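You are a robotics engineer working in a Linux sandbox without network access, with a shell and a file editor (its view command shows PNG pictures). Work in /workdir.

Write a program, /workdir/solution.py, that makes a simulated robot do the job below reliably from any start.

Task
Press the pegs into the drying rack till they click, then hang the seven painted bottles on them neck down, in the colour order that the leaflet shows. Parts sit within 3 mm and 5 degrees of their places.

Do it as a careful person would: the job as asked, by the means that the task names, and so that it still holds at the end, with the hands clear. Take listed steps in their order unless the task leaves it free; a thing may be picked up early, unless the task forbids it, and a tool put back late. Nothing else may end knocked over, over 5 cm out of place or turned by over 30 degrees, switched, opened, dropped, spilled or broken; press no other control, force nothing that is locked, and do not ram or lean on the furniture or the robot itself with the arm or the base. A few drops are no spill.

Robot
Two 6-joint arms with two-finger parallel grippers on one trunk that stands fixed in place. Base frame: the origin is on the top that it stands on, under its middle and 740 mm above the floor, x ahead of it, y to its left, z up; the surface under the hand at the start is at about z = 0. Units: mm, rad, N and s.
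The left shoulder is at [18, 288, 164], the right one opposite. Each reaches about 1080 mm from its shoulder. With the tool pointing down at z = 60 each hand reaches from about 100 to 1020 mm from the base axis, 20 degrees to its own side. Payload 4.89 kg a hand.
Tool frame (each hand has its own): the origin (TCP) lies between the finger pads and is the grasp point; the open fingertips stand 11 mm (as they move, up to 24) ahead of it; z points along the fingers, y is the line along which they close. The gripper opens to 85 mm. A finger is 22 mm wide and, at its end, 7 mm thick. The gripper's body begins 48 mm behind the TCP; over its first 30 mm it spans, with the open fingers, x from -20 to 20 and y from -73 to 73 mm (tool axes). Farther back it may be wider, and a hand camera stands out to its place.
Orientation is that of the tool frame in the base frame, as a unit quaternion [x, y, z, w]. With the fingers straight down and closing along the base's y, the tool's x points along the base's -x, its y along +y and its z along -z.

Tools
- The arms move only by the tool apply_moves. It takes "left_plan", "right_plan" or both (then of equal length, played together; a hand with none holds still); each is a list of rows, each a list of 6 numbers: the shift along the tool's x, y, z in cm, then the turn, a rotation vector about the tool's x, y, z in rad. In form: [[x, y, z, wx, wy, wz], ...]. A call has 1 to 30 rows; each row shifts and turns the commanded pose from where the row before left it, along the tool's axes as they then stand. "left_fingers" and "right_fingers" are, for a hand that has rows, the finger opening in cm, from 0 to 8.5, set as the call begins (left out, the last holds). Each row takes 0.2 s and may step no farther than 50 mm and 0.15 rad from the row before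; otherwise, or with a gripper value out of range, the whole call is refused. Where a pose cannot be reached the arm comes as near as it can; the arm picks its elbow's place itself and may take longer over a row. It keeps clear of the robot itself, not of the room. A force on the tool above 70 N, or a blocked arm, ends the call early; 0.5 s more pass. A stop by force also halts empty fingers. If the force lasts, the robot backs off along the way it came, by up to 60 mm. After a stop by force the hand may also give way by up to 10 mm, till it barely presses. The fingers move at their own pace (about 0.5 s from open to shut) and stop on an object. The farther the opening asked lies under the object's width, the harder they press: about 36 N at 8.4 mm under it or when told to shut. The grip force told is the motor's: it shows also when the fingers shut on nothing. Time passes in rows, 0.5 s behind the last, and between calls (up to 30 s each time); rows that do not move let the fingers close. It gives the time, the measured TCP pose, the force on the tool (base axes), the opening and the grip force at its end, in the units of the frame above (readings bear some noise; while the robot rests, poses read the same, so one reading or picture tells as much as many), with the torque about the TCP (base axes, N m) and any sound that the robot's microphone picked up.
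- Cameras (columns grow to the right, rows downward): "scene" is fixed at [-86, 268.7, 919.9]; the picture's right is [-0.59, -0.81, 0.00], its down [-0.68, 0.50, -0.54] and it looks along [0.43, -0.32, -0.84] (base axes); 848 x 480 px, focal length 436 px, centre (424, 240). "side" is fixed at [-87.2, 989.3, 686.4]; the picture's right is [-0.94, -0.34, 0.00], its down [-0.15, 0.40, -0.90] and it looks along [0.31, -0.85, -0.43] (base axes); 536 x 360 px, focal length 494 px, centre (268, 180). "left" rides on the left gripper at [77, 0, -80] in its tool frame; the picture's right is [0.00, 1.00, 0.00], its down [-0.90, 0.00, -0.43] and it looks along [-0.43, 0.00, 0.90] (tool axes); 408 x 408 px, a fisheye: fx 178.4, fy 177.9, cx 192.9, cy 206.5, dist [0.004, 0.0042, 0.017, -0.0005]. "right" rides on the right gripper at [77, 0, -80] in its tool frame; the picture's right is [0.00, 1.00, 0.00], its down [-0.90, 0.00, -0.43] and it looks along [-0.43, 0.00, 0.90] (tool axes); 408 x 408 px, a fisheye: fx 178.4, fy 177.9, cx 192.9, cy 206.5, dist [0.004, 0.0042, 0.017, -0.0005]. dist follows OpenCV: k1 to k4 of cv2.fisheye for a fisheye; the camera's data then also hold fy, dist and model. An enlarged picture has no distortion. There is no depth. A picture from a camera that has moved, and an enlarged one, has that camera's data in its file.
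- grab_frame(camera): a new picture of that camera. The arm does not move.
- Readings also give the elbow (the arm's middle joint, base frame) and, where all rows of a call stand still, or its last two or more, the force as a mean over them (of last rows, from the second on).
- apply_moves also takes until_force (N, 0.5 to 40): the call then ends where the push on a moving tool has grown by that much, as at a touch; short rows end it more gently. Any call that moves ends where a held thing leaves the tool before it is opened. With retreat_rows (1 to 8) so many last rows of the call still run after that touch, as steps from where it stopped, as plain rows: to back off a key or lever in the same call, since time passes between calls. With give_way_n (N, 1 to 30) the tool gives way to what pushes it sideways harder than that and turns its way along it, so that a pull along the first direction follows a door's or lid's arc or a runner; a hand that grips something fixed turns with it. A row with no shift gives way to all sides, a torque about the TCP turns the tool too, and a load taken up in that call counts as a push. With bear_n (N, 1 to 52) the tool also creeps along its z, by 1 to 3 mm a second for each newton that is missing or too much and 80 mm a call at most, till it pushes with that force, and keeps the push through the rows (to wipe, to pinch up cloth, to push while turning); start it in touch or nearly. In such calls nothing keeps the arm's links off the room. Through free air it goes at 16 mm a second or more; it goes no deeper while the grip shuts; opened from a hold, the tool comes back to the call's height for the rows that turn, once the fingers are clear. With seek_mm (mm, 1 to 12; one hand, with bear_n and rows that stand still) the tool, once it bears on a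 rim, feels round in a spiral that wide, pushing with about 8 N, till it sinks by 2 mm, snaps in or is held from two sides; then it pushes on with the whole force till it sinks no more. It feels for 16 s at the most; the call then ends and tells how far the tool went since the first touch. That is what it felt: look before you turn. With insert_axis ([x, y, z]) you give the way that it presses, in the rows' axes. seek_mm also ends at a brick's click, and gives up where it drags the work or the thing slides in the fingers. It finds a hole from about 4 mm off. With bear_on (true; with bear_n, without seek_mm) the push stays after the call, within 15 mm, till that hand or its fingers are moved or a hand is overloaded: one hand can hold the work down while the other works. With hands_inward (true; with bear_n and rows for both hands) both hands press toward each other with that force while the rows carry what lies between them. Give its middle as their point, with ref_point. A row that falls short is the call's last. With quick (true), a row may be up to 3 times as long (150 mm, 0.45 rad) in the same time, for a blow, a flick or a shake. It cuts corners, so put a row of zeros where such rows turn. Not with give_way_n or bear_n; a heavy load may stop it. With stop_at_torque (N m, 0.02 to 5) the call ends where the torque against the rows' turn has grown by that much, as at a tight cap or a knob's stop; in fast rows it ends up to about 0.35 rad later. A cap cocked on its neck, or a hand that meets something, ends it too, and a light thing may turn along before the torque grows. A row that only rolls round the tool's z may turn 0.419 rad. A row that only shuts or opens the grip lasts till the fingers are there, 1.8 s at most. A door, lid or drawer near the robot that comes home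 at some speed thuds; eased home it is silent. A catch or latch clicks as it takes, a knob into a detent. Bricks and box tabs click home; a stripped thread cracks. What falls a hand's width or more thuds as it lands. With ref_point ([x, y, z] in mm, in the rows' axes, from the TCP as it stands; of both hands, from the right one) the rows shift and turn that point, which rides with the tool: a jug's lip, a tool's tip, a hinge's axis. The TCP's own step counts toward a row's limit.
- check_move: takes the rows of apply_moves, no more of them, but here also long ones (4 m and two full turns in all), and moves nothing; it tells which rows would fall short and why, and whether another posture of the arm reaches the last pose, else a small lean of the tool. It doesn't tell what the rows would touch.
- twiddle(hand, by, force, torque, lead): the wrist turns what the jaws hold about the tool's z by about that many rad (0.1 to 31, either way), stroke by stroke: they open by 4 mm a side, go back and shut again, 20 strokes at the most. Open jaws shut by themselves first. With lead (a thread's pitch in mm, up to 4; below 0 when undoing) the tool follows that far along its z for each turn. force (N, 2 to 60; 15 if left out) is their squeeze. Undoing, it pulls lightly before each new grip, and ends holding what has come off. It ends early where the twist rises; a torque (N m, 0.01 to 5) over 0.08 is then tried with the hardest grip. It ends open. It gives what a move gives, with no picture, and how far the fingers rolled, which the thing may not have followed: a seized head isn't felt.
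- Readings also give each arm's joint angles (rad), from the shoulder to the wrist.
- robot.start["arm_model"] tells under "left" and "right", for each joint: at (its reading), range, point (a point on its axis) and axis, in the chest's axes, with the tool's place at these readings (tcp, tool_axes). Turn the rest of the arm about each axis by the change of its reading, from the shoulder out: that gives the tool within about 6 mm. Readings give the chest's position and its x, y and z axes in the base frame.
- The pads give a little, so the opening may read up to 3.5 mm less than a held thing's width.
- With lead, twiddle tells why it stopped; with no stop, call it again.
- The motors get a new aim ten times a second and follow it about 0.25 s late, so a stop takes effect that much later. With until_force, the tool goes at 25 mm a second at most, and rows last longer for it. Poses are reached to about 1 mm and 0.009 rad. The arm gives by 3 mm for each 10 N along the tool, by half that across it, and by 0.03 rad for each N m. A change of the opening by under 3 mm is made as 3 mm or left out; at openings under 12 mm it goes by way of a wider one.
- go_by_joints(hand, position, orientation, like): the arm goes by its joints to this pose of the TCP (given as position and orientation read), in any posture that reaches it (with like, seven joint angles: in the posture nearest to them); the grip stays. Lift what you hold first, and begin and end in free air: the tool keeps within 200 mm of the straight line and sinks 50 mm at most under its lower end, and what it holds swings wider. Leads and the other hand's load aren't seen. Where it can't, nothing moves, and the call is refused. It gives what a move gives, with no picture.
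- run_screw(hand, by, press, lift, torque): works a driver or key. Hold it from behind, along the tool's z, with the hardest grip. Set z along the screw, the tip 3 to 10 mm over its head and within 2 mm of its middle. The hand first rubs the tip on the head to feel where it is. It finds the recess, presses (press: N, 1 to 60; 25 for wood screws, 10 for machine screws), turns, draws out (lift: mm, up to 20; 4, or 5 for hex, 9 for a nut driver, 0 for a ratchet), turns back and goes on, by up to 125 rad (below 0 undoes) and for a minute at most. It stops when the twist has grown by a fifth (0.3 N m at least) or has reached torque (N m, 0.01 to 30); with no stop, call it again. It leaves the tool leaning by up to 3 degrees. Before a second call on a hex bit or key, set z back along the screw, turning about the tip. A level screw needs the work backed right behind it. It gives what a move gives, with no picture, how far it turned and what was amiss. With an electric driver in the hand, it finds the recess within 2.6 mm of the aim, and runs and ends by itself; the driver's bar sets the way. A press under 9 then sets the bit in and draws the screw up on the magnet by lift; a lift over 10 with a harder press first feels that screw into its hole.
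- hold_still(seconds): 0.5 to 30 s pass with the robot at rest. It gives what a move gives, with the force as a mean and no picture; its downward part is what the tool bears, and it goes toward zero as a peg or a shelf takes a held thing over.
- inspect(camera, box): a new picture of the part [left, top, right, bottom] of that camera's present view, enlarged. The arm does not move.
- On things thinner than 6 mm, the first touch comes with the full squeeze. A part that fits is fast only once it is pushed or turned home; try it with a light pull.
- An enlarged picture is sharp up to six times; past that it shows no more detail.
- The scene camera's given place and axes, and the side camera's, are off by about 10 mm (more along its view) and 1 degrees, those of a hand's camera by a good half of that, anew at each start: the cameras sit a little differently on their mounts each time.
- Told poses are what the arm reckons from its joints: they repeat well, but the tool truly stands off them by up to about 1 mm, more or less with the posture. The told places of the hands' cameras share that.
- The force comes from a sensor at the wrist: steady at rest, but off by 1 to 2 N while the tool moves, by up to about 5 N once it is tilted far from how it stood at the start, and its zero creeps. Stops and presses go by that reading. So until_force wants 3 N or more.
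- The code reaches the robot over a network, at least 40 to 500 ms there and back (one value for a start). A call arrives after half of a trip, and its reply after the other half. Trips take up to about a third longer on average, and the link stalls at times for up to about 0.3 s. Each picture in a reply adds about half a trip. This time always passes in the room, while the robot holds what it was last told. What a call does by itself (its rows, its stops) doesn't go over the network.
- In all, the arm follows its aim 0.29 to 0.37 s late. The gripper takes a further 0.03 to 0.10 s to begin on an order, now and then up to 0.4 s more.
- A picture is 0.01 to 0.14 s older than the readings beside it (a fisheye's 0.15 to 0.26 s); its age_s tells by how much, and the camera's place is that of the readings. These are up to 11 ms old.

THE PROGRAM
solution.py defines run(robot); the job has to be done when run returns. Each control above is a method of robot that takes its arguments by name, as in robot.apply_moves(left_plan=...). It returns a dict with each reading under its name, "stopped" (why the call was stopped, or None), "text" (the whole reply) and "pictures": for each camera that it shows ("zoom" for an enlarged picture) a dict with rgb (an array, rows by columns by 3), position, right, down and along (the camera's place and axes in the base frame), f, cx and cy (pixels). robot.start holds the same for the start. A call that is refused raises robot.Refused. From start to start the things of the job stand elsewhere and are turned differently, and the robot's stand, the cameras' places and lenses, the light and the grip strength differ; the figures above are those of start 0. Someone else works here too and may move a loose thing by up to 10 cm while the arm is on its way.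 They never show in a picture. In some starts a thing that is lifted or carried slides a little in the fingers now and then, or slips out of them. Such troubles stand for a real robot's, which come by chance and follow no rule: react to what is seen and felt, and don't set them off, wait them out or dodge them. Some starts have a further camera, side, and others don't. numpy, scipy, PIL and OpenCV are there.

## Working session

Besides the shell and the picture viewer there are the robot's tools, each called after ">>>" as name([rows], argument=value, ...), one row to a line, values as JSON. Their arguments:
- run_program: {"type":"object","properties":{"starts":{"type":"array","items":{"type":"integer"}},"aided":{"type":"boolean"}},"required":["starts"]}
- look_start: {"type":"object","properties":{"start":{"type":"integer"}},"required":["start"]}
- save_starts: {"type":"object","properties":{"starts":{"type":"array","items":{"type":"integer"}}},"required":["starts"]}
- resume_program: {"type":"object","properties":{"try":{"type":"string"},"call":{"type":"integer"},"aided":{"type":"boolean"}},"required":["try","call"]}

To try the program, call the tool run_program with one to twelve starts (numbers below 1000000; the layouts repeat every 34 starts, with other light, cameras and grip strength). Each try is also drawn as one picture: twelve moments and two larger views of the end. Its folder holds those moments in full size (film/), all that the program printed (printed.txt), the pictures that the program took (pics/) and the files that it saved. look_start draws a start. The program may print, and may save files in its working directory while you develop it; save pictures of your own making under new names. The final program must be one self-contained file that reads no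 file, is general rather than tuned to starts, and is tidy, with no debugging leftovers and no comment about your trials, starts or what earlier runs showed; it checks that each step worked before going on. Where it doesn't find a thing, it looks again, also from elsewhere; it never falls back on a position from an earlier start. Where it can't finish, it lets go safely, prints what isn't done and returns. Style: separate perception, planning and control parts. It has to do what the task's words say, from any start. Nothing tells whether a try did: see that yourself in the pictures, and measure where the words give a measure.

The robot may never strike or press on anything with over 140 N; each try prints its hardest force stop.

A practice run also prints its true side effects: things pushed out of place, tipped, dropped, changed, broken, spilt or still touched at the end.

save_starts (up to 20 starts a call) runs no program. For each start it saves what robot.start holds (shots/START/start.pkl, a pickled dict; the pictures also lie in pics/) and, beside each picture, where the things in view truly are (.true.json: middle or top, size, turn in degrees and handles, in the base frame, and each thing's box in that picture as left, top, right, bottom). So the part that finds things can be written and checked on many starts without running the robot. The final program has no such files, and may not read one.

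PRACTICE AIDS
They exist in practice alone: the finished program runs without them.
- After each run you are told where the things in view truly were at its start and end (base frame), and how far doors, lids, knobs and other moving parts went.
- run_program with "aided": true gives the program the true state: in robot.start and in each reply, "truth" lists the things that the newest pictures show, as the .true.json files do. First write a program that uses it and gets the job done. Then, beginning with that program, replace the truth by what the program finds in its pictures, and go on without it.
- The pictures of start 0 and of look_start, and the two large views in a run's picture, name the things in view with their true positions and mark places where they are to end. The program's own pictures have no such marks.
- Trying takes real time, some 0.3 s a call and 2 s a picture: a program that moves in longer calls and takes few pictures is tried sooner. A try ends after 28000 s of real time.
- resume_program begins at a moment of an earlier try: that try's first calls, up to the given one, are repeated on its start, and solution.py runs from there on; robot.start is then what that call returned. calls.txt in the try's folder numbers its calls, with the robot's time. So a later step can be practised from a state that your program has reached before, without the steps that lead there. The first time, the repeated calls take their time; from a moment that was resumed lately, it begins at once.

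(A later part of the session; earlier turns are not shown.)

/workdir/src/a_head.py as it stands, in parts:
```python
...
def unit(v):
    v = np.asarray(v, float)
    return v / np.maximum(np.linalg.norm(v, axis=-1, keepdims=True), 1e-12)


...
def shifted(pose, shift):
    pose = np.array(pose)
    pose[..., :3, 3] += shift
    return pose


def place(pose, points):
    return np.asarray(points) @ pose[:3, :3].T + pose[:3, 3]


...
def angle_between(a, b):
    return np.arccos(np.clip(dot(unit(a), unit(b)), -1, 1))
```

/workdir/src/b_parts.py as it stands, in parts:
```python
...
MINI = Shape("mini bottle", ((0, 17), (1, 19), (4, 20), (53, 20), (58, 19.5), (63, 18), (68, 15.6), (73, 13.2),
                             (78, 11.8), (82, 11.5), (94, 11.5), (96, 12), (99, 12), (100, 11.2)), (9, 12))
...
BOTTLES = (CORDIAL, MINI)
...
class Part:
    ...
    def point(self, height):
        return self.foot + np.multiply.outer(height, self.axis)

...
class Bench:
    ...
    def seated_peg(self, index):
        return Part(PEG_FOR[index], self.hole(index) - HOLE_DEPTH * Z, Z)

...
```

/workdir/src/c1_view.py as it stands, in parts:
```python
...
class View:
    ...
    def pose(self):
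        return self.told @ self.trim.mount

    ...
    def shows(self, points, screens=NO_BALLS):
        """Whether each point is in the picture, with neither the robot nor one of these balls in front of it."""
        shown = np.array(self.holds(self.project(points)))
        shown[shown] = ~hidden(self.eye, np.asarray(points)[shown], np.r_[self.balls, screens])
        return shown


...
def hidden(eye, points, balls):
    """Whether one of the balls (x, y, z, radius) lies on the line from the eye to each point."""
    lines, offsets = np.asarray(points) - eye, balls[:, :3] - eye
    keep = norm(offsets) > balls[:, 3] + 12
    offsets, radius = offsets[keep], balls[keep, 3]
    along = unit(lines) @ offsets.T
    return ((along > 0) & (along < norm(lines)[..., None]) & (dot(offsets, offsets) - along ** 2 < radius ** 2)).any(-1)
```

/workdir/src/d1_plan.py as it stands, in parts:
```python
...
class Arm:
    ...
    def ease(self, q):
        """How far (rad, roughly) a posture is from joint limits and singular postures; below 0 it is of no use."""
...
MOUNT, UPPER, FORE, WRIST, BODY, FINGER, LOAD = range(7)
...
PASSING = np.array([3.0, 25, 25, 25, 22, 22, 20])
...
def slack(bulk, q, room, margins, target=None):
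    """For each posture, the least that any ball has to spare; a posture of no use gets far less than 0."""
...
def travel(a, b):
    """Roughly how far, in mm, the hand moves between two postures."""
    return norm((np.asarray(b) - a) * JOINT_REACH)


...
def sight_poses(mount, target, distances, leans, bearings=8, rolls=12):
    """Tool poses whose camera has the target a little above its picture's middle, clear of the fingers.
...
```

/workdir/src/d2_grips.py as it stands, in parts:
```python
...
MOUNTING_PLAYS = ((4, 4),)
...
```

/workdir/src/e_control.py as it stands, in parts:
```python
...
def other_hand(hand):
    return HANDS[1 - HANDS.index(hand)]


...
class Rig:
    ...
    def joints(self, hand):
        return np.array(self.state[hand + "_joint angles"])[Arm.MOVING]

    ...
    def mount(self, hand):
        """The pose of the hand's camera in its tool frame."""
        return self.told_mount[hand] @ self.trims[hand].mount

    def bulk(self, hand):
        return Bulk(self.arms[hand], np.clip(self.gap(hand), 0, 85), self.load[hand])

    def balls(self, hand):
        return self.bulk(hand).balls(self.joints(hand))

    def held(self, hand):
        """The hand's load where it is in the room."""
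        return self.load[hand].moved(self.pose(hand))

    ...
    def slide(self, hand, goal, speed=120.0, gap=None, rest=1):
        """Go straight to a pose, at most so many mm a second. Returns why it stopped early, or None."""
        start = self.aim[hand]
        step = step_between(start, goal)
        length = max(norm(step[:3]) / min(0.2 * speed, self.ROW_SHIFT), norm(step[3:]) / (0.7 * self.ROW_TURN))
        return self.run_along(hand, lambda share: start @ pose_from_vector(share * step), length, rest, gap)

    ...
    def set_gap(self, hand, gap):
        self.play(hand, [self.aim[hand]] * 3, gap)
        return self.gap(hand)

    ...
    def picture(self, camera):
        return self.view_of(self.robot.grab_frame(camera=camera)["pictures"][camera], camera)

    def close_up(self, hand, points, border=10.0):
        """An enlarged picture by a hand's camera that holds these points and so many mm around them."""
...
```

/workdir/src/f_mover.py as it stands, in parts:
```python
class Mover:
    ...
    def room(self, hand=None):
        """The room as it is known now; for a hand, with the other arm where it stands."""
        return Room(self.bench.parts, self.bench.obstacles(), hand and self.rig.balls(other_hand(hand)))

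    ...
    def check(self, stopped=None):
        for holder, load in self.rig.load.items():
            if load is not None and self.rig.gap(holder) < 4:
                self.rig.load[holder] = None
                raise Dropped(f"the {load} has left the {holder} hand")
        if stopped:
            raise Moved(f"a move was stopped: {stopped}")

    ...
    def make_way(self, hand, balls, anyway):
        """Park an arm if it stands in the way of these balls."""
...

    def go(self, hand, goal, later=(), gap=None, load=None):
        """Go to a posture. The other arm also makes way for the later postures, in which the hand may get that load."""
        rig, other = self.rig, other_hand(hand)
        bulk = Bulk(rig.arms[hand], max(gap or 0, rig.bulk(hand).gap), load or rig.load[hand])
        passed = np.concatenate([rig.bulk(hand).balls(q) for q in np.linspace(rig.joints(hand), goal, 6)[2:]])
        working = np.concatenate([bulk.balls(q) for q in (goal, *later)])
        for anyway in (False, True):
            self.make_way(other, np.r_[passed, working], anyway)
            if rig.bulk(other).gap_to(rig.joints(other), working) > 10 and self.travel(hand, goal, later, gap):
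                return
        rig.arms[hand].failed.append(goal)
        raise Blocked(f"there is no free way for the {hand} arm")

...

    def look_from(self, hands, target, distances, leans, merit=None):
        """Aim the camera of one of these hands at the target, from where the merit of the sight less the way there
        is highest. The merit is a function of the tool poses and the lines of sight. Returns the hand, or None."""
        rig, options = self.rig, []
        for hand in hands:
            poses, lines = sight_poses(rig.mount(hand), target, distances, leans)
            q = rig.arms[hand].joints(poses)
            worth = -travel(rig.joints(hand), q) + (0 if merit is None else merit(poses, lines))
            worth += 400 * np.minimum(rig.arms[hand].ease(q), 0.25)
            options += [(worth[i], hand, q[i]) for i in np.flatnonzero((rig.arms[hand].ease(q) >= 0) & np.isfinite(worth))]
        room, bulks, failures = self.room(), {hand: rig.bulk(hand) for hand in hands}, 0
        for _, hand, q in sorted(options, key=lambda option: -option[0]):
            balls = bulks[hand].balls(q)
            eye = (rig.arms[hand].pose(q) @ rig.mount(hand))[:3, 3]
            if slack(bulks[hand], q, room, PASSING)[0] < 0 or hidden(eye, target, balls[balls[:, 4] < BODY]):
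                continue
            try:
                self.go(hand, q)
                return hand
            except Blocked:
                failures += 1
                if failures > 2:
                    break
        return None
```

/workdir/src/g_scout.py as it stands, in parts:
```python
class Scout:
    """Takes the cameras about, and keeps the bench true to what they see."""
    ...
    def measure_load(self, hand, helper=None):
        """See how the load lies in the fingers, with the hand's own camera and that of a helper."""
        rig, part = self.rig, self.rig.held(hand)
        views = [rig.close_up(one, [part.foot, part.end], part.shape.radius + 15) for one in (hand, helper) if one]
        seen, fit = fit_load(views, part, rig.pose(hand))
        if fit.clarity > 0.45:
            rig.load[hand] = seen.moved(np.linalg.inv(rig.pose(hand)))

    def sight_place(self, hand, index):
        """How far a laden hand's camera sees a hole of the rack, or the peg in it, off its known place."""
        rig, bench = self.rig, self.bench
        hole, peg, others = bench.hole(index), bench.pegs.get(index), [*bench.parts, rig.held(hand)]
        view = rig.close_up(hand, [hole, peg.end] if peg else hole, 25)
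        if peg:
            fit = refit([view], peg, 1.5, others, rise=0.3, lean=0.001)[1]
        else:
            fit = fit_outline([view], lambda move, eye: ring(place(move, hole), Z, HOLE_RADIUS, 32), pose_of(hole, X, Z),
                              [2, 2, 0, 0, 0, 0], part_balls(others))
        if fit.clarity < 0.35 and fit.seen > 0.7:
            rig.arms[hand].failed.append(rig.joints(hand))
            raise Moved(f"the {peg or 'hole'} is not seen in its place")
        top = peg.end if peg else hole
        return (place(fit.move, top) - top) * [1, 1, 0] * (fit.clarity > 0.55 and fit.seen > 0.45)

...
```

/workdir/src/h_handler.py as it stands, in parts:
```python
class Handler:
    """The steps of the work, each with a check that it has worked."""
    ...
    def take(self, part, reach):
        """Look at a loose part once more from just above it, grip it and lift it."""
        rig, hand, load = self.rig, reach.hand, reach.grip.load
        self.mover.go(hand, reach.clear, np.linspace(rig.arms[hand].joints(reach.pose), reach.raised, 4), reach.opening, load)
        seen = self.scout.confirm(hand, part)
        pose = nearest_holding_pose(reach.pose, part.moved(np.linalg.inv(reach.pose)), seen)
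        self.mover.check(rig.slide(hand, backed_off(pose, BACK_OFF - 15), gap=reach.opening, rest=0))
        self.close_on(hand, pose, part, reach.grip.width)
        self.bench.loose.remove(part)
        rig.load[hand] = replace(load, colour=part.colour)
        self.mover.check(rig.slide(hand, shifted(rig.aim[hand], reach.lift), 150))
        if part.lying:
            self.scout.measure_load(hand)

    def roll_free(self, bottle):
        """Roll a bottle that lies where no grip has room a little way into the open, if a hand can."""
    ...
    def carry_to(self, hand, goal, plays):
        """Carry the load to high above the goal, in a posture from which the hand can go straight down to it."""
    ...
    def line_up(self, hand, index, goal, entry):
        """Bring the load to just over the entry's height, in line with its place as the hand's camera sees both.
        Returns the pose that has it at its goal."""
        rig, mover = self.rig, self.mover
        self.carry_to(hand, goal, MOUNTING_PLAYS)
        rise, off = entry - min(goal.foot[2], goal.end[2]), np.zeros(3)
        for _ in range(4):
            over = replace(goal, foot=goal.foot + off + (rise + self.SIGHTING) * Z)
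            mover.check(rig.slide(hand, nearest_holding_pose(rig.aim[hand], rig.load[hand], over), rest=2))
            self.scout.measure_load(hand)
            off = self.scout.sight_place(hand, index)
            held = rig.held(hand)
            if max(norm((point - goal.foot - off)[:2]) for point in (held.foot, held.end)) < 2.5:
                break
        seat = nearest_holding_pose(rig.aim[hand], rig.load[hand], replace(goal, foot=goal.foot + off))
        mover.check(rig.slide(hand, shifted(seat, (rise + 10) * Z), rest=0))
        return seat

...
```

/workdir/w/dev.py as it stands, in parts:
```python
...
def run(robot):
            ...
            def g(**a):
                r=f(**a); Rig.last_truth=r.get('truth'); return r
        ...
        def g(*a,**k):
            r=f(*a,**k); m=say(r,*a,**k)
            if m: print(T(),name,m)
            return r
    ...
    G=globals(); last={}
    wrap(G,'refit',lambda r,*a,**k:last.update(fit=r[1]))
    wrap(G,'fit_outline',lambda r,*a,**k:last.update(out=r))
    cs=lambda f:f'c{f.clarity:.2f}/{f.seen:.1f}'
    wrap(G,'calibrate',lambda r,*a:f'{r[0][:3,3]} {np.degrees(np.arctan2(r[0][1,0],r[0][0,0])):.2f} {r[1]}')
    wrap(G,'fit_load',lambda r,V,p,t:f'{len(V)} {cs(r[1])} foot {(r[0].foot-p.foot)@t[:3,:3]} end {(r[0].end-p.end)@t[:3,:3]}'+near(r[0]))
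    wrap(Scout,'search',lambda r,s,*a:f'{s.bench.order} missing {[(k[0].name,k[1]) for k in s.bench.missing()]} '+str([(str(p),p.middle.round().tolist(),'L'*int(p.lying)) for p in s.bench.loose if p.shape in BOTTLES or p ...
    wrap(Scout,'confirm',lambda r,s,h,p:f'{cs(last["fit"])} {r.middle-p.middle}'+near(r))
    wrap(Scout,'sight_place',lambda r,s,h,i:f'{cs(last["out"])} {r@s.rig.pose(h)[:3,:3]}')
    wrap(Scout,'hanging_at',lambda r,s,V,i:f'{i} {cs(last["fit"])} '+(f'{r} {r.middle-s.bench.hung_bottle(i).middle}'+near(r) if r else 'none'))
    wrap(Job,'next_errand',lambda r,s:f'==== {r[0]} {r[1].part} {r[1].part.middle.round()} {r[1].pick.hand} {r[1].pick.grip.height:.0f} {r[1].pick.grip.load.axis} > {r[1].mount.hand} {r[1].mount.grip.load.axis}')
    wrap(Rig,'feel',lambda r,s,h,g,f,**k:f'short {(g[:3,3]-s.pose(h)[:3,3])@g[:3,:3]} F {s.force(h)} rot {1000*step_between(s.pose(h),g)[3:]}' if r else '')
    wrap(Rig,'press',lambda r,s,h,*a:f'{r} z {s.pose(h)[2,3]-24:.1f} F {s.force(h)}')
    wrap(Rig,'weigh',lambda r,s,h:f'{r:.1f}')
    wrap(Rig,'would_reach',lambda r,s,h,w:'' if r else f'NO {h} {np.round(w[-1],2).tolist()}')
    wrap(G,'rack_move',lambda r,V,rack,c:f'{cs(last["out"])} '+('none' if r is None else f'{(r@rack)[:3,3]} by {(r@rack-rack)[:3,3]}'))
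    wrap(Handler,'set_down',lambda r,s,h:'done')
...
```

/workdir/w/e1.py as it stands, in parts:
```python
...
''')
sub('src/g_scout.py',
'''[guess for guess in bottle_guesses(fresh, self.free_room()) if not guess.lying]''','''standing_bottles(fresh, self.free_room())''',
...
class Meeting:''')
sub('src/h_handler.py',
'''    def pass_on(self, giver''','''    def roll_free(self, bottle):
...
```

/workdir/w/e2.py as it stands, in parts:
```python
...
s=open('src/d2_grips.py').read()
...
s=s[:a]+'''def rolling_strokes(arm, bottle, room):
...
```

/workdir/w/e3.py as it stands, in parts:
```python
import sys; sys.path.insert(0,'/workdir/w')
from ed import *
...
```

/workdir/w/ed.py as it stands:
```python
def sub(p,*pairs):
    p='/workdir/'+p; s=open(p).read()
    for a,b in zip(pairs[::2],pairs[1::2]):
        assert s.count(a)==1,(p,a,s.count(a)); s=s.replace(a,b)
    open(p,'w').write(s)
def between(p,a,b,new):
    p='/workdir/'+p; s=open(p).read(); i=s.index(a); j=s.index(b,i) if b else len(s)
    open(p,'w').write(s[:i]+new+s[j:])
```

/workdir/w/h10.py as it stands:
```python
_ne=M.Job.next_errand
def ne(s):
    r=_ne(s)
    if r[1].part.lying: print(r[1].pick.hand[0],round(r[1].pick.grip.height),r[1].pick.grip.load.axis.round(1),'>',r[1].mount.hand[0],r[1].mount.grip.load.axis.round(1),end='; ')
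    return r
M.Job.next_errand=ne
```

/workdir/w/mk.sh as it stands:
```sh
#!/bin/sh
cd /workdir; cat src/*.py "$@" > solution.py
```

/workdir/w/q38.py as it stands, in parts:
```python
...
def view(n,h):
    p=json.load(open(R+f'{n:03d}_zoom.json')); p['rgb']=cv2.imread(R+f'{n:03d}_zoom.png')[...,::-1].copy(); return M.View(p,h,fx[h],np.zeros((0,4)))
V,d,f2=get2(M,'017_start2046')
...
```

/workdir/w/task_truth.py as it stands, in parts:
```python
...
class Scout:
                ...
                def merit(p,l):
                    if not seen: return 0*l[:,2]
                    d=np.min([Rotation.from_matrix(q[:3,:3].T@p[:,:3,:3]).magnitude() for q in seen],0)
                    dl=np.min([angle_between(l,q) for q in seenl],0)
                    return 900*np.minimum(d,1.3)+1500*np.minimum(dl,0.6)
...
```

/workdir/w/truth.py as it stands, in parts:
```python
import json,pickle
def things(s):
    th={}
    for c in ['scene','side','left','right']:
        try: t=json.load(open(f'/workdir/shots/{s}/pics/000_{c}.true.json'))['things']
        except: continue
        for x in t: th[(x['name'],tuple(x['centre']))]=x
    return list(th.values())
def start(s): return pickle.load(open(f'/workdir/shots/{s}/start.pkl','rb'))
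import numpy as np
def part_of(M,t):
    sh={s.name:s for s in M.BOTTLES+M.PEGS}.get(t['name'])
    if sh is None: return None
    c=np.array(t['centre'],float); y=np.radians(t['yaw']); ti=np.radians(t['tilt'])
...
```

```bash
cd /workdir; cat > w/e4.py <<'E'
import sys; sys.path.insert(0,'/workdir/w')
from ed import *
sub('src/g_scout.py',
'''    def sight_place(self, hand, index):
        """How far a laden hand's camera sees a hole of the rack, or the peg in it, off its known place."""
''','''    def sees_end_on(self, hand):
        """Whether a hand's camera looks so nearly along the bottle in it that the base hides the neck."""
        load, eye = self.rig.load[hand], self.rig.mount(hand)[:3, 3]
        return load.shape in BOTTLES and angle_between(load.axis, load.middle - eye) < 0.3

    def post_helper(self, hand):
        """Aim the other hand's camera at this hand's load from the side, so that it sees how that has swung between the
        pads. Returns that hand, or None."""
        closing = self.rig.pose(hand)[:3, 1]
        return self.mover.look_from([other_hand(hand)], self.rig.held(hand).end - 30 * Z, (280, 360), (0.7, 1.0, 1.25),
                                    lambda poses, lines: 4000 * np.abs(lines @ closing))

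    def sight_place(self, hand, index, helper=None):
        """How far a laden hand's camera, or its helper's, sees a hole of the rack or the peg in it off its known place."""
''',
'''        view = rig.close_up(hand, [hole, peg.end] if peg else hole, 25)''','''        view = rig.close_up(helper or hand, [hole, peg.end] if peg else hole, 25)''')
sub('src/h_handler.py',
'''in line with its place as the hand's camera sees both.
        Returns the pose that has it at its goal."""
        rig, mover = self.rig, self.mover
        self.carry_to(hand, goal, MOUNTING_PLAYS)
''','''in line with its place as one camera sees both: the hand's
        own or, where the load is in its way, the other hand's. Returns the pose that has the load at its goal."""
        rig, mover, helper = self.rig, self.mover, None
        self.carry_to(hand, goal, MOUNTING_PLAYS)
        if self.scout.sees_end_on(hand):
            helper = self.scout.post_helper(hand)
            self.carry_to(hand, goal, MOUNTING_PLAYS)
''',
'''            self.scout.measure_load(hand)
            off = self.scout.sight_place(hand, index)
''','''            self.scout.measure_load(hand, helper)
            off = self.scout.sight_place(hand, index, helper)
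''')
sub('w/dev.py',"lambda r,s,h,i:f'{cs(last[\"out\"])} {r@","lambda r,s,h,i,*a:f'{a} {cs(last[\"out\"])} {r@")
E
python w/e4.py; cd w; cat > h11.py <<'E'
exec(open('h10.py').read())
_sg=M.side_grips
M.side_grips=lambda s:[M.replace(g,cost=g.cost-3000*(g.height==16)) for g in _sg(s)]
_ph=S.post_helper
def ph(s,h):
    q=s.rig.joints(h); r=_ph(s,h); o=M.other_hand(h); line=M.unit(s.rig.held(h).end-(s.rig.pose(o)@s.rig.mount(o))[:3,3])
    print('helper',r,'moved',round(M.travel(q,s.rig.joints(h))),'across %.2f'%abs(line@s.rig.pose(h)[:3,1]),end='; '); return r
S.post_helper=ph
_ml=None
def ml(s,h,helper=None):
    if helper:
        p=s.rig.held(h); v=s.rig.picture(helper); print('sees %.1f'%v.shows(p.point(np.linspace(30,100,8))).mean(),end='; ') if p.axis[2]<-0.99 else 0
S.measure_load=ml
E
(HOOK=h11.py python t9.py 4 1 17 21 > o1.txt & HOOK=h11.py python t9.py 19 25 33 2 > o2.txt; wait); cat o1.txt o2.txt
```

```text
4 741 283 22 [5, 5, 3] l 46 [1.  0.  0.2] > r [0. 0. 1.]; OK
1 750 286 19 [5, 5, 3] r 46 [-1.  0.  0.] > l [0. 0. 1.]; OK
17 748 280 25 [5, 5, 3] r 16 [0.8 0.  0.6] > r [0.8 0.  0.6]; OK
21 714 271 16 [5, 5, 3] r 120 [-0.9  0.  -0.3] > l [0. 0. 1.]; r 16 [0.8 0.  0.6] > r [0.8 0.  0.6]; r 46 [ 0.9  0.  -0.3] > l [0. 0. 1.]; OK
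19 741 283 20 [5, 5, 3] r 16 [0.8 0.  0.6] > r [0.8 0.  0.6]; OK
25 786 291 21 [5, 5, 3] l 46 [-1.  0.  0.] > r [0. 0. 1.]; OK
33 748 283 18 [5, 5, 3] r 46 [-0.9  0.  -0.3] > l [0. 0. 1.]; OK
2 739 280 19 [5, 5, 3] r 46 [-1.  0.  0.] > l [-0.3  0.   1. ]; r 16 [0.8 0.  0.6] > r [0.8 0.  0.6]; OK
```

```bash
cd /workdir/w; sed -i 's/g.cost-3000\*(g.height==16))/g.cost-5000*(g.height==16 and g.load.axis[0]<0))/' h11.py; cat >> h11.py <<'E'
_mg=M.mounting_grips
M.mounting_grips=lambda s:[M.replace(g,cost=g.cost-1500*(s is M.MINI and -0.6<g.load.axis[0]<-0.4)) for g in _mg(s)]
E
(HOOK=h11.py python t9.py 4 1 17 > o1.txt & HOOK=h11.py python t9.py 21 33 2 > o2.txt; wait); cat o1.txt o2.txt
```

```text
4 780 295 18 [5, 5, 3] helper left moved 0 across 0.94; sees 0.9; helper right moved 0 across 0.94; sees 0.9; helper right moved 772 across 0.41; sees 0.8; l 46 [-1.   0.   0.2] > r [-0.5  0.   0.9]; helper left moved 0 across 0.98; sees 0.9; OK
1 848 309 22 [5, 5, 3] helper right moved 0 across 0.94; sees 0.9; helper left moved 984 across 0.39; Trying again: there is no free way for the right arm. | helper left moved 713 across 0.63; sees 0.6; l 46 [-0.9  0.  -0.3] > r [-0.5  0.   0.9]; helper left moved 887 across 0.38; sees 1.0; OK
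17 830 297 23 [5, 5, 3] helper left moved 920 across 0.57; sees 0.0; helper left moved 768 across 0.10; sees 1.0; r 16 [-0.8  0.   0.6] > r [-0.8  0.   0.6]; helper left moved 0 across 0.94; sees 0.9; helper left moved 964 across 0.45; sees 1.0; OK
21 814 297 17 [5, 5, 3] helper right moved 0 across 0.97; sees 0.9; r 120 [-0.9  0.  -0.3] > l [0. 0. 1.]; r 60 [-0.9  0.  -0.3] > l [0. 0. 1.]; r 46 [-0.9  0.  -0.3] > l [-0.5  0.   0.9]; helper right moved 754 across 0.95; sees 0.6; helper right moved 817 across 0.48; sees 0.5; helper right moved 953 across 0.62; sees 0.0; OK
33 794 295 17 [5, 5, 3] helper right moved 454 across 0.83; sees 0.9; helper right moved 0 across 0.94; sees 0.9; helper right moved 0 across 0.98; sees 0.9; r 46 [-0.9  0.  -0.3] > l [-0.5  0.   0.9]; helper right moved 591 across 0.64; sees 1.0; OK
2 846 307 21 [5, 5, 3] helper None moved 661 across 1.00; r 46 [-1.  0.  0.] > l [-0.3  0.   1. ]; l 46 [-1.  0.  0.] > r [-0.5  0.   0.9]; helper left moved 984 across 0.39; sees 1.0; helper left moved 887 across 0.38; sees 1.0; OK
```

```bash
cd /workdir; cat > w/e5.py <<'E'
import sys; sys.path.insert(0,'/workdir/w')
from ed import *
sub('src/f_mover.py',
'''    def look_from(self, hands, target, distances, leans, merit=None):
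        """Aim the camera of one of these hands at the target, from where the merit of the sight less the way there
        is highest. The merit is a function of the tool poses and the lines of sight. Returns the hand, or None."""
''','''    def look_from(self, hands, target, distances, leans, merit=None, other_stays=False):
        """Aim the camera of one of these hands at the target, from where the merit of the sight less the way there
        is highest. The merit is a function of the tool poses and the lines of sight. Returns the hand, or None."""
''',
'''        room, bulks, failures = self.room(), {hand: rig.bulk(hand) for hand in hands}, 0
''','''        room = replace(self.room(hands[0]), caution=20) if other_stays else self.room()
        bulks, failures = {hand: rig.bulk(hand) for hand in hands}, 0
''',
'''            if slack(bulks[hand], q, room, PASSING)[0] < 0 or hidden(eye, target, balls[balls[:, 4] < BODY]):
                continue
            try:
                self.go(hand, q)
                return hand
''','''            balls = np.r_[balls[balls[:, 4] < BODY], room.other[room.other[:, 4] < LOAD]] if other_stays else balls[balls[:, 4] < BODY]
            if slack(bulks[hand], q, room, PASSING)[0] < 0 or hidden(eye, target, balls):
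                continue
            try:
                self.go(hand, q, other_stays=other_stays)
                return hand
''',
'''    def go(self, hand, goal, later=(), gap=None, load=None):
        """Go to a posture. The other arm also makes way for the later postures, in which the hand may get that load."""
''','''    def go(self, hand, goal, later=(), gap=None, load=None, other_stays=False):
        """Go to a posture. Unless it is to stay, the other arm makes way, also for the later postures, in which the hand
        may get that load."""
''',
'''        for anyway in (False, True):
            self.make_way(other, np.r_[passed, working], anyway)
''','''        for anyway in (False,) if other_stays else (False, True):
            if not other_stays:
                self.make_way(other, np.r_[passed, working], anyway)
''')
sub('src/g_scout.py','''lambda poses, lines: 4000 * np.abs(lines @ closing))''','''lambda poses, lines: 4000 * np.abs(lines @ closing), other_stays=True)''')
E
python w/e5.py; cd w; (HOOK=h11.py python t9.py 4 1 17 > o1.txt & HOOK=h11.py python t9.py 21 33 2 > o2.txt; wait); cat o1.txt o2.txt
```

```text
4 777 295 18 [5, 5, 3] helper left moved 0 across 0.94; sees 0.9; helper right moved 0 across 0.94; sees 0.9; helper right moved 0 across 0.44; sees 0.5; l 46 [-1.   0.   0.2] > r [-0.5  0.   0.9]; helper left moved 0 across 0.98; sees 0.9; OK
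1 804 299 20 [5, 5, 3] helper right moved 0 across 0.94; sees 0.9; helper None moved 0 across 0.09; l 46 [ 0.9  0.  -0.3] > r [-0.5  0.   0.9]; helper left moved 0 across 0.00; sees 1.0; OK
17 782 288 24 [5, 5, 3] helper None moved 0 across 0.33; helper left moved 0 across 0.76; sees 1.0; r 16 [-0.8  0.   0.6] > r [-0.8  0.   0.6]; helper left moved 0 across 0.85; sees 0.8; helper None moved 0 across 0.21; OK
21 780 293 18 [5, 5, 3] helper right moved 0 across 0.97; sees 0.9; r 120 [-0.9  0.  -0.3] > l [0. 0. 1.]; r 60 [-0.9  0.  -0.3] > l [0. 0. 1.]; r 46 [-0.9  0.  -0.3] > l [-0.5  0.   0.9]; helper right moved 0 across 0.69; sees 0.5; helper right moved 0 across 0.44; sees 0.4; helper None moved 0 across 0.26; OK
33 782 291 22 [5, 5, 3] helper right moved 0 across 0.94; sees 0.9; helper right moved 0 across 0.94; sees 0.9; helper right moved 0 across 0.98; sees 0.9; r 46 [-0.9  0.  -0.3] > l [-0.5  0.   0.9]; helper right moved 0 across 0.88; sees 0.8; OK
2 818 301 20 [5, 5, 3] helper right moved 0 across 0.89; sees 0.8; l 46 [-1.  0.  0.] > r [-0.3  0.   1. ]; l 46 [-1.  0.  0.] > r [-0.5  0.   0.9]; helper None moved 0 across 0.08; helper left moved 0 across 0.00; sees 1.0; OK
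```

```bash
cd /workdir; cat > w/e6.py <<'E'
import sys; sys.path.insert(0,'/workdir/w')
from ed import *
sub('src/f_mover.py',
'''    def go(self, hand, goal, later=(), gap=None, load=None, other_stays=False):
        """Go to a posture. Unless it is to stay, the other arm makes way, also for the later postures, in which the hand
        may get that load."""
''','''    def go(self, hand, goal, later=(), gap=None, load=None):
        """Go to a posture. The other arm also makes way for the later postures, in which the hand may get that load."""
''',
'''        for anyway in (False,) if other_stays else (False, True):
            if not other_stays:
                self.make_way(other, np.r_[passed, working], anyway)
''','''        for anyway in (False, True):
            self.make_way(other, np.r_[passed, working], anyway)
''')
s=open('src/f_mover.py').read()
s=s[:s.index('    def look_from(')]+'''    def sights(self, hands, target, distances, leans, merit, room):
        """Yields hands and free postures whose camera has the target in sight, by the merit of the sight less the way
        there. The merit is a function of the tool poses and the lines of sight."""
        rig, options = self.rig, []
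        for hand in hands:
            poses, lines = sight_poses(rig.mount(hand), target, distances, leans)
            q = rig.arms[hand].joints(poses)
            worth = merit(poses, lines) - travel(rig.joints(hand), q) + 400 * np.minimum(rig.arms[hand].ease(q), 0.25)
            options += [(worth[i], hand, q[i]) for i in np.flatnonzero((rig.arms[hand].ease(q) >= 0) & np.isfinite(worth))]
        bulks = {hand: rig.bulk(hand) for hand in hands}
        other = np.zeros((0, 5)) if room.other is None else room.other[room.other[:, 4] != LOAD]
        for _, hand, q in sorted(options, key=lambda option: -option[0]):
            balls, eye = bulks[hand].balls(q), (rig.arms[hand].pose(q) @ rig.mount(hand))[:3, 3]
            if slack(bulks[hand], q, room, PASSING)[0] >= 0 and not hidden(eye, target, np.r_[balls[balls[:, 4] < BODY], other]):
                yield hand, q

    def look_from(self, hands, target, distances, leans, merit):
        """Aim the camera of one of these hands at the target. Returns the hand, or None."""
        for hand, q in itertools.islice(self.sights(hands, target, distances, leans, merit, self.room()), 3):
            try:
                self.go(hand, q)
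                return hand
            except Blocked:
                continue
        return None

    def look_past(self, hand, target, distances, leans, merit):
        """Aim a hand's camera at the target while the other arm stays where it is. Returns the hand, or None."""
        sights = self.sights([hand], target, distances, leans, merit, replace(self.room(hand), caution=20))
        return hand if any(self.travel(hand, q) for _, q in itertools.islice(sights, 3)) else None
'''
open('src/f_mover.py','w').write(s)
sub('src/g_scout.py','''self.mover.look_from([other_hand(hand)], self.rig.held(hand).end''','''self.mover.look_past(other_hand(hand), self.rig.held(hand).end''',
''', other_stays=True)''',''')''')
E
python w/e6.py; grep -n "look_from" src/*; ls runs/019_start2058/pics | grep zoom.png | tr '\n' ' ' | sed 's/_zoom.png//g' | cut -c1-420; echo; sed -n '195,235p' runs/019_start2058/calls.txt | cut -c1-150
```

```text
src/f_mover.py:113:    def look_from(self, hands, target, distances, leans, merit):
src/g_scout.py:19:            if self.mover.look_from([hand], spot, (460, 540), (0, 0.25, 0.5, 0.75), lambda poses, lines: -4000 * lines[:, 2]):
src/g_scout.py:42:            hand = self.mover.look_from(hands, middle, distances, leans, novelty)
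003 004 005 006 010 011 012 013 016 017 018 019 023 024 025 026 029 030 031 032 036 037 038 039 043 046 050 054 058 064 068 074 079 082 090 100 101 133 143 144 161 173 174 191 202 203 222 231 232 248 261 264 267 270 271 272 273 276 277 278 279 283 284 285 286 289 290 291 292 295 296 297 298 301 302 303 304 308 309 310 311 314 315 316 317 320 321 322 323 326 327 328 329 332 333 334 335 341 342 343 344 350 353 354 355 

195 308.0 s apply_moves
196 308.1 s check_move
197 312.9 s apply_moves
198 316.1 s apply_moves
199 316.3 s inspect
200 316.8 s inspect
201 318.7 s apply_moves
202 320.1 s apply_moves
203 323.5 s apply_moves
204 325.1 s apply_moves
205 327.4 s apply_moves
206 327.5 s check_move
207 329.5 s apply_moves
208 331.1 s apply_moves
209 332.7 s apply_moves
210 335.1 s apply_moves
211 337.1 s apply_moves
212 338.5 s check_move
213 341.9 s apply_moves
214 342.1 s grab_frame
215 342.3 s inspect
216 343.8 s apply_moves
217 347.6 s apply_moves
218 349.3 s apply_moves
219 352.3 s apply_moves
220 352.5 s check_move
221 357.3 s apply_moves
222 357.4 s check_move
223 361.2 s apply_moves
224 361.4 s check_move
225 363.6 s apply_moves
226 363.7 s inspect
227 363.9 s check_move
228 366.5 s apply_moves
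229 366.7 s inspect
230 366.9 s check_move
231 371.5 s apply_moves
232 371.6 s inspect
233 372.9 s check_move
234 375.7 s apply_moves
235 375.8 s inspect
```

```bash
cd /workdir; cat > w/force.py <<'E'


_sg = side_grips
side_grips = lambda s: [replace(g, cost=g.cost - 5000 * (g.height == 16 and g.load.axis[0] < 0)) for g in _sg(s)]
_mg = mounting_grips
mounting_grips = lambda s: [replace(g, cost=g.cost - 700 * (s is MINI and -0.6 < g.load.axis[0] < -0.4)) for g in _mg(s)]
_pp, _did = Handler.plant_peg, []
def plant_peg(self, hand, index):
    if len(self.bench.pegs) == 6 and not _did:
        _did.append(1)
        self.carry_to(hand, self.bench.seated_peg(index), MOUNTING_PLAYS)
        self.rig.slide(hand, shifted(self.rig.aim[hand], np.array([40.0, -40, 0])))
        self.rig.set_gap(hand, 25); self.rig.set_gap(hand, 0); self.mover.check()
    return _pp(self, hand, index)
Handler.plant_peg = plant_peg
_ph = Scout.post_helper
def post_helper(s, h):
    r = _ph(s, h); o = other_hand(h); line = unit(s.rig.held(h).end - (s.rig.pose(o) @ s.rig.mount(o))[:3, 3])
    print('0 helper', r, 'across %.2f' % abs(line @ s.rig.pose(h)[:3, 1])); return r
Scout.post_helper = post_helper
E
w/mk.sh w/force.py w/dev.py; python -c "import solution"; cd w; python t9.py 9; HOOK=h11.py python t9.py 4
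```

```text
9 747 285 21 [5, 5, 3] OK
4 777 295 20 [5, 5, 3] helper left moved 0 across 0.94; sees 0.9; helper right moved 0 across 0.94; sees 0.9; helper right moved 0 across 0.44; sees 0.5; l 46 [-1.   0.   0.2] > r [-0.5  0.   0.9]; helper left moved 0 across 0.98; sees 0.9; OK
```

```bash
cd /workdir; ls; ls runs | tail -15; wc -l src/*.py; cat w/mk.sh; cat w/force.py
```

```text
pics
runs
shots
solution.py
src
start0
w
018_start2080
018_start2081
018_start2087
019_start2041
019_start2049
019_start2054
019_start2055
019_start2056
019_start2057
019_start2058
019_start2059
019_start2060
019_start2061
019_start2112
019_start2114
    86 src/a_head.py
   152 src/b_parts.py
   115 src/c1_view.py
    87 src/c2_rack.py
   198 src/c3_outline.py
   311 src/c4_find.py
   343 src/d1_plan.py
   242 src/d2_grips.py
    42 src/d3_choice.py
   196 src/e_control.py
   126 src/f_mover.py
   227 src/g_scout.py
   213 src/h_handler.py
   161 src/j_job.py
  2499 total
#!/bin/sh
cd /workdir; cat src/*.py "$@" > solution.py


_sg = side_grips
side_grips = lambda s: [replace(g, cost=g.cost - 5000 * (g.height == 16 and g.load.axis[0] < 0)) for g in _sg(s)]
_mg = mounting_grips
mounting_grips = lambda s: [replace(g, cost=g.cost - 700 * (s is MINI and -0.6 < g.load.axis[0] < -0.4)) for g in _mg(s)]
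_pp, _did = Handler.plant_peg, []
def plant_peg(self, hand, index):
    if len(self.bench.pegs) == 6 and not _did:
        _did.append(1)
        self.carry_to(hand, self.bench.seated_peg(index), MOUNTING_PLAYS)
        self.rig.slide(hand, shifted(self.rig.aim[hand], np.array([40.0, -40, 0])))
        self.rig.set_gap(hand, 25); self.rig.set_gap(hand, 0); self.mover.check()
    return _pp(self, hand, index)
Handler.plant_peg = plant_peg
_ph = Scout.post_helper
def post_helper(s, h):
    r = _ph(s, h); o = other_hand(h); line = unit(s.rig.held(h).end - (s.rig.pose(o) @ s.rig.mount(o))[:3, 3])
    print('0 helper', r, 'across %.2f' % abs(line @ s.rig.pose(h)[:3, 1])); return r
Scout.post_helper = post_helper
```

>>> run_program(starts=[2146,2159,2163,2143], aided=true)

```text
start 2146: the program ran to its end; ended at 1052 s after 692 calls; force stops 0; side effects: none; picture: runs/020_start2146/film.png
truly, at the start (base frame, mm): mini bottle middle [250.0, -466.0, 59.0], turned -90.0 degrees; mini bottle middle [254.0, -403.0, 59.0], turned 141.0 degrees; mini bottle middle [298.0, -276.0, 59.0], turned 162.0 degrees; mini bottle middle [138.0, -310.0, 20.0], turned -87.0 degrees; cordial bottle middle [325.0, -530.0, 74.0], turned 175.0 degrees; cordial bottle middle [371.0, -298.0, 74.0], turned -180.0 degrees; cordial bottle middle [373.0, -677.0, 65.0], turned 121.0 degrees; short peg middle [460.0, -299.0, 80.0], turned -90.0 degrees; short peg middle [460.0, -383.0, 80.0], turned -90.0 degrees; short peg middle [460.0, -425.0, 80.0], turned -90.0 degrees; short peg middle [460.0, -551.0, 80.0], turned -90.0 degrees; long peg middle [460.0, -341.0, 95.0], turned -90.0 degrees; long peg middle [460.0, -467.0, 95.0], turned -90.0 degrees; long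 peg middle [460.0, -509.0, 95.0], turned -90.0 degrees; drying rack leaflet middle [614.0, -169.0, 133.0], turned -92.0 degrees; fingertip dauber middle [432.0, 75.0, 50.0], turned -90.0 degrees
truly, at the end (base frame, mm): mini bottle middle [251.0, -466.0, 59.0], turned -90.0 degrees; mini bottle middle [255.0, -403.0, 59.0], turned 141.0 degrees; mini bottle middle [299.0, -276.0, 59.0], turned 162.0 degrees; mini bottle middle [138.0, -310.0, 20.0], turned -87.0 degrees; cordial bottle middle [326.0, -530.0, 74.0], turned 175.0 degrees; cordial bottle middle [372.0, -298.0, 74.0], turned -180.0 degrees; cordial bottle middle [373.0, -677.0, 65.0], turned 121.0 degrees; short peg middle [244.0, 20.0, 75.0], turned -43.0 degrees; short peg middle [244.0, -50.0, 75.0], turned -28.0 degrees; short peg middle [244.0, -120.0, 75.0], turned -30.0 degrees; short peg middle [285.0, -153.0, 33.0], turned 174.0 degrees; long peg middle [316.0, -15.0, 90.0], turned -44.0 degrees; long peg middle [316.0, -85.0, 90.0], turned -30.0 degrees; long peg middle [316.0, -155.0, 90.0], turned -31.0 degrees; bottle board middle [351.0, -425.0, 22.0], turned -90.0 degrees; fingertip dauber middle [432.0, 75.0, 50.0], turned -90.0 degrees
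Setback: the short peg has left the right hand.
Setback: no part that is wanted next is in reach.
Setback: the short peg is not seen in its place.
Setback: no part that is wanted next is in reach.
Setback: no part that is wanted next is in reach.
Stopping: there were too many setbacks in a row.
Not done: the short peg for place 7 is not pressed home; the cordial bottle for place 1 is not hung; the cordial bottle for place 2 is not hung; the cordial bot
END 1052

start 2159: the program ran to its end; ended at 769 s after 499 calls; force stops 0; side effects: none; picture: runs/020_start2159/film.png
truly, at the start (base frame, mm): mini bottle middle [320.0, -118.0, 59.0], turned -30.0 degrees; mini bottle middle [269.0, -227.0, 59.0], turned -99.0 degrees; mini bottle middle [139.0, -14.0, 20.0], turned -91.0 degrees; mini bottle middle [401.0, -55.0, 59.0], turned -112.0 degrees; cordial bottle middle [391.0, -231.0, 74.0], turned -69.0 degrees; cordial bottle middle [315.0, -40.0, 74.0], turned 57.0 degrees; cordial bottle middle [353.0, -349.0, 65.0], turned -82.0 degrees; short peg middle [460.0, 1.0, 80.0], turned -90.0 degrees; short peg middle [460.0, -83.0, 80.0], turned -90.0 degrees; short peg middle [460.0, -125.0, 80.0], turned -90.0 degrees; short peg middle [460.0, -251.0, 80.0], turned -90.0 degrees; long peg middle [460.0, -41.0, 95.0], turned -90.0 degrees; long peg middle [460.0, -167.0, 95.0], turned -90.0 degrees; long peg middle [460.0, -209.0, 95.0], turned -90.0 degrees; drying rack leaflet middle [609.0, 132.0, 133.0], turned -88.0 degrees; bottle board middle [350.0, -125.0, 22.0], turned -90.0 degrees
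truly, at the end (base frame, mm): mini bottle middle [320.0, -118.0, 59.0], turned -30.0 degrees; mini bottle middle [269.0, -227.0, 59.0], turned -99.0 degrees; mini bottle middle [139.0, -14.0, 20.0], turned -91.0 degrees; mini bottle middle [401.0, -55.0, 59.0], turned -112.0 degrees; cordial bottle middle [391.0, -231.0, 74.0], turned -69.0 degrees; cordial bottle middle [315.0, -40.0, 74.0], turned 57.0 degrees; cordial bottle middle [353.0, -349.0, 65.0], turned -82.0 degrees; short peg middle [244.0, 250.0, 75.0], turned -61.0 degrees; short peg middle [244.0, 180.0, 75.0], turned -59.0 degrees; short peg middle [244.0, 110.0, 75.0], turned -58.0 degrees; short peg middle [285.0, 281.0, 96.0], turned -30.0 degrees; long peg middle [316.0, 285.0, 90.0], turned -60.0 degrees; long peg middle [316.0, 215.0, 90.0], turned -45.0 degrees; long peg middle [316.0, 145.0, 90.0], turned -45.0 degrees; drying rack leaflet middle [609.0, 132.0, 133.0], turned -88.0 degrees; bottle board middle [350.0, -125.0, 22.0], turned -90.0 degrees
Setback: the short peg has left the right hand.
Setback: no part that is wanted next is in reach.
Setback: no part that is wanted next is in reach.
Setback: no part that is wanted next is in reach.
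Stopping: there were too many setbacks in a row.
Not done: the short peg for place 4 is not pressed home; the cordial bottle for place 1 is not hung; the cordial bottle for place 2 is not hung; the cordial bot
END 768

start 2163: the program ran to its end; ended at 608 s after 397 calls; force stops 0; side effects: none; picture: runs/020_start2163/film.png
truly, at the start (base frame, mm): mini bottle middle [226.0, -600.0, 59.0], turned 87.0 degrees; mini bottle middle [147.0, -675.0, 20.0], turned 92.0 degrees; mini bottle middle [304.0, -580.0, 59.0], turned -89.0 degrees; mini bottle middle [224.0, -459.0, 59.0], turned -172.0 degrees; cordial bottle middle [430.0, -782.0, 24.0], turned 177.0 degrees; cordial bottle middle [365.0, -473.0, 74.0], turned -79.0 degrees; cordial bottle middle [489.0, -785.0, 24.0], turned 4.0 degrees; short peg middle [460.0, -399.0, 80.0], turned -90.0 degrees; short peg middle [460.0, -483.0, 80.0], turned -90.0 degrees; short peg middle [460.0, -525.0, 80.0], turned -90.0 degrees; short peg middle [460.0, -651.0, 80.0], turned -90.0 degrees; long peg middle [460.0, -441.0, 95.0], turned -90.0 degrees; long peg middle [460.0, -567.0, 95.0], turned -90.0 degrees; long peg middle [460.0, -609.0, 95.0], turned -90.0 degrees; fingertip dauber middle [432.0, -25.0, 50.0], turned -90.0 degrees; pink bottle middle [430.0, 200.0, 40.0], turned 0.0 degrees
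truly, at the end (base frame, mm): mini bottle middle [226.0, -600.0, 59.0], turned 87.0 degrees; mini bottle middle [147.0, -675.0, 20.0], turned 92.0 degrees; mini bottle middle [304.0, -580.0, 59.0], turned -89.0 degrees; mini bottle middle [224.0, -459.0, 59.0], turned -172.0 degrees; cordial bottle middle [430.0, -782.0, 24.0], turned 177.0 degrees; cordial bottle middle [365.0, -473.0, 74.0], turned -79.0 degrees; cordial bottle middle [489.0, -785.0, 24.0], turned 4.0 degrees; short peg middle [244.0, -80.0, 75.0], turned -35.0 degrees; short peg middle [244.0, -150.0, 75.0], turned -30.0 degrees; short peg middle [244.0, -220.0, 75.0], turned -46.0 degrees; short peg middle [286.0, -414.0, 14.0], turned 0.0 degrees; long peg middle [316.0, -115.0, 90.0], turned -31.0 degrees; long peg middle [316.0, -185.0, 90.0], turned -30.0 degrees; long peg middle [316.0, -255.0, 90.0], turned -47.0 degrees; bottle board middle [350.0, -525.0, 22.0], turned -90.0 degrees; fingertip dauber middle [432.0, -25.0, 50.0], turned -90.0 degrees
Setback: the short peg has left the right hand.
Setback: no part that is wanted next is in reach.
Setback: no part that is wanted next is in reach.
Setback: no part that is wanted next is in reach.
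Stopping: there were too many setbacks in a row.
Not done: the short peg for place 7 is not pressed home; the cordial bottle for place 1 is not hung; the cordial bottle for place 2 is not hung; the cordial bot
END 607

start 2143: the program ran to its end; ended at 937 s after 559 calls; force stops 0; side effects: none; picture: runs/020_start2143/film.png
truly, at the start (base frame, mm): mini bottle middle [235.0, -170.0, 59.0], turned 1.0 degrees; mini bottle middle [310.0, -140.0, 59.0], turned 130.0 degrees; mini bottle middle [149.0, 96.0, 20.0], turned 91.0 degrees; mini bottle middle [234.0, -75.0, 59.0], turned 65.0 degrees; cordial bottle middle [527.0, -117.0, 65.0], turned 14.0 degrees; cordial bottle middle [299.0, 81.0, 74.0], turned 177.0 degrees; cordial bottle middle [475.0, -255.0, 65.0], turned -100.0 degrees; short peg middle [460.0, 101.0, 80.0], turned -90.0 degrees; short peg middle [460.0, 17.0, 80.0], turned -90.0 degrees; short peg middle [460.0, -25.0, 80.0], turned -90.0 degrees; short peg middle [460.0, -151.0, 80.0], turned -90.0 degrees; long peg middle [460.0, 59.0, 95.0], turned -90.0 degrees; long peg middle [460.0, -67.0, 95.0], turned -90.0 degrees; long peg middle [460.0, -109.0, 95.0], turned -90.0 degrees; drying rack leaflet middle [607.0, 157.0, 133.0], turned -90.0 degrees; bottle board middle [350.0, -25.0, 22.0], turned -90.0 degrees
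truly, at the end (base frame, mm): mini bottle middle [235.0, -170.0, 59.0], turned 1.0 degrees; mini bottle middle [310.0, -140.0, 59.0], turned 130.0 degrees; mini bottle middle [149.0, 96.0, 20.0], turned 91.0 degrees; mini bottle middle [234.0, -75.0, 59.0], turned 65.0 degrees; cordial bottle middle [527.0, -117.0, 65.0], turned 14.0 degrees; cordial bottle middle [298.0, 81.0, 74.0], turned 177.0 degrees; cordial bottle middle [475.0, -255.0, 65.0], turned -100.0 degrees; short peg middle [244.0, 210.0, 75.0], turned -75.0 degrees; short peg middle [244.0, 420.0, 75.0], turned -136.0 degrees; short peg middle [244.0, 350.0, 75.0], turned -60.0 degrees; short peg middle [285.0, 240.0, 96.0], turned -38.0 degrees; long peg middle [316.0, 385.0, 90.0], turned -45.0 degrees; long peg middle [316.0, 315.0, 90.0], turned -47.0 degrees; long peg middle [316.0, 245.0, 90.0], turned -60.0 degrees; drying rack middle [280.0, 315.0, 14.0], turned -90.0 degrees; bottle board middle [350.0, -24.0, 22.0], turned -90.0 degrees
Setback: the short peg has left the right hand.
Setback: no part that is wanted next is in reach.
Setback: no part that is wanted next is in reach.
Setback: the left hand missed the short peg: stopped in row 14 (left hand): the force on the tool changed by as much as was asked; the commanded pose now lies o
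Setback: no part that is wanted next is in reach.
Stopping: there were too many setbacks in a row.
Not done: the short peg for place 6 is not pressed home; the cordial bottle for place 1 is not hung; the cordial bottle for place 2 is not hung; the cordial bot
END 936
```

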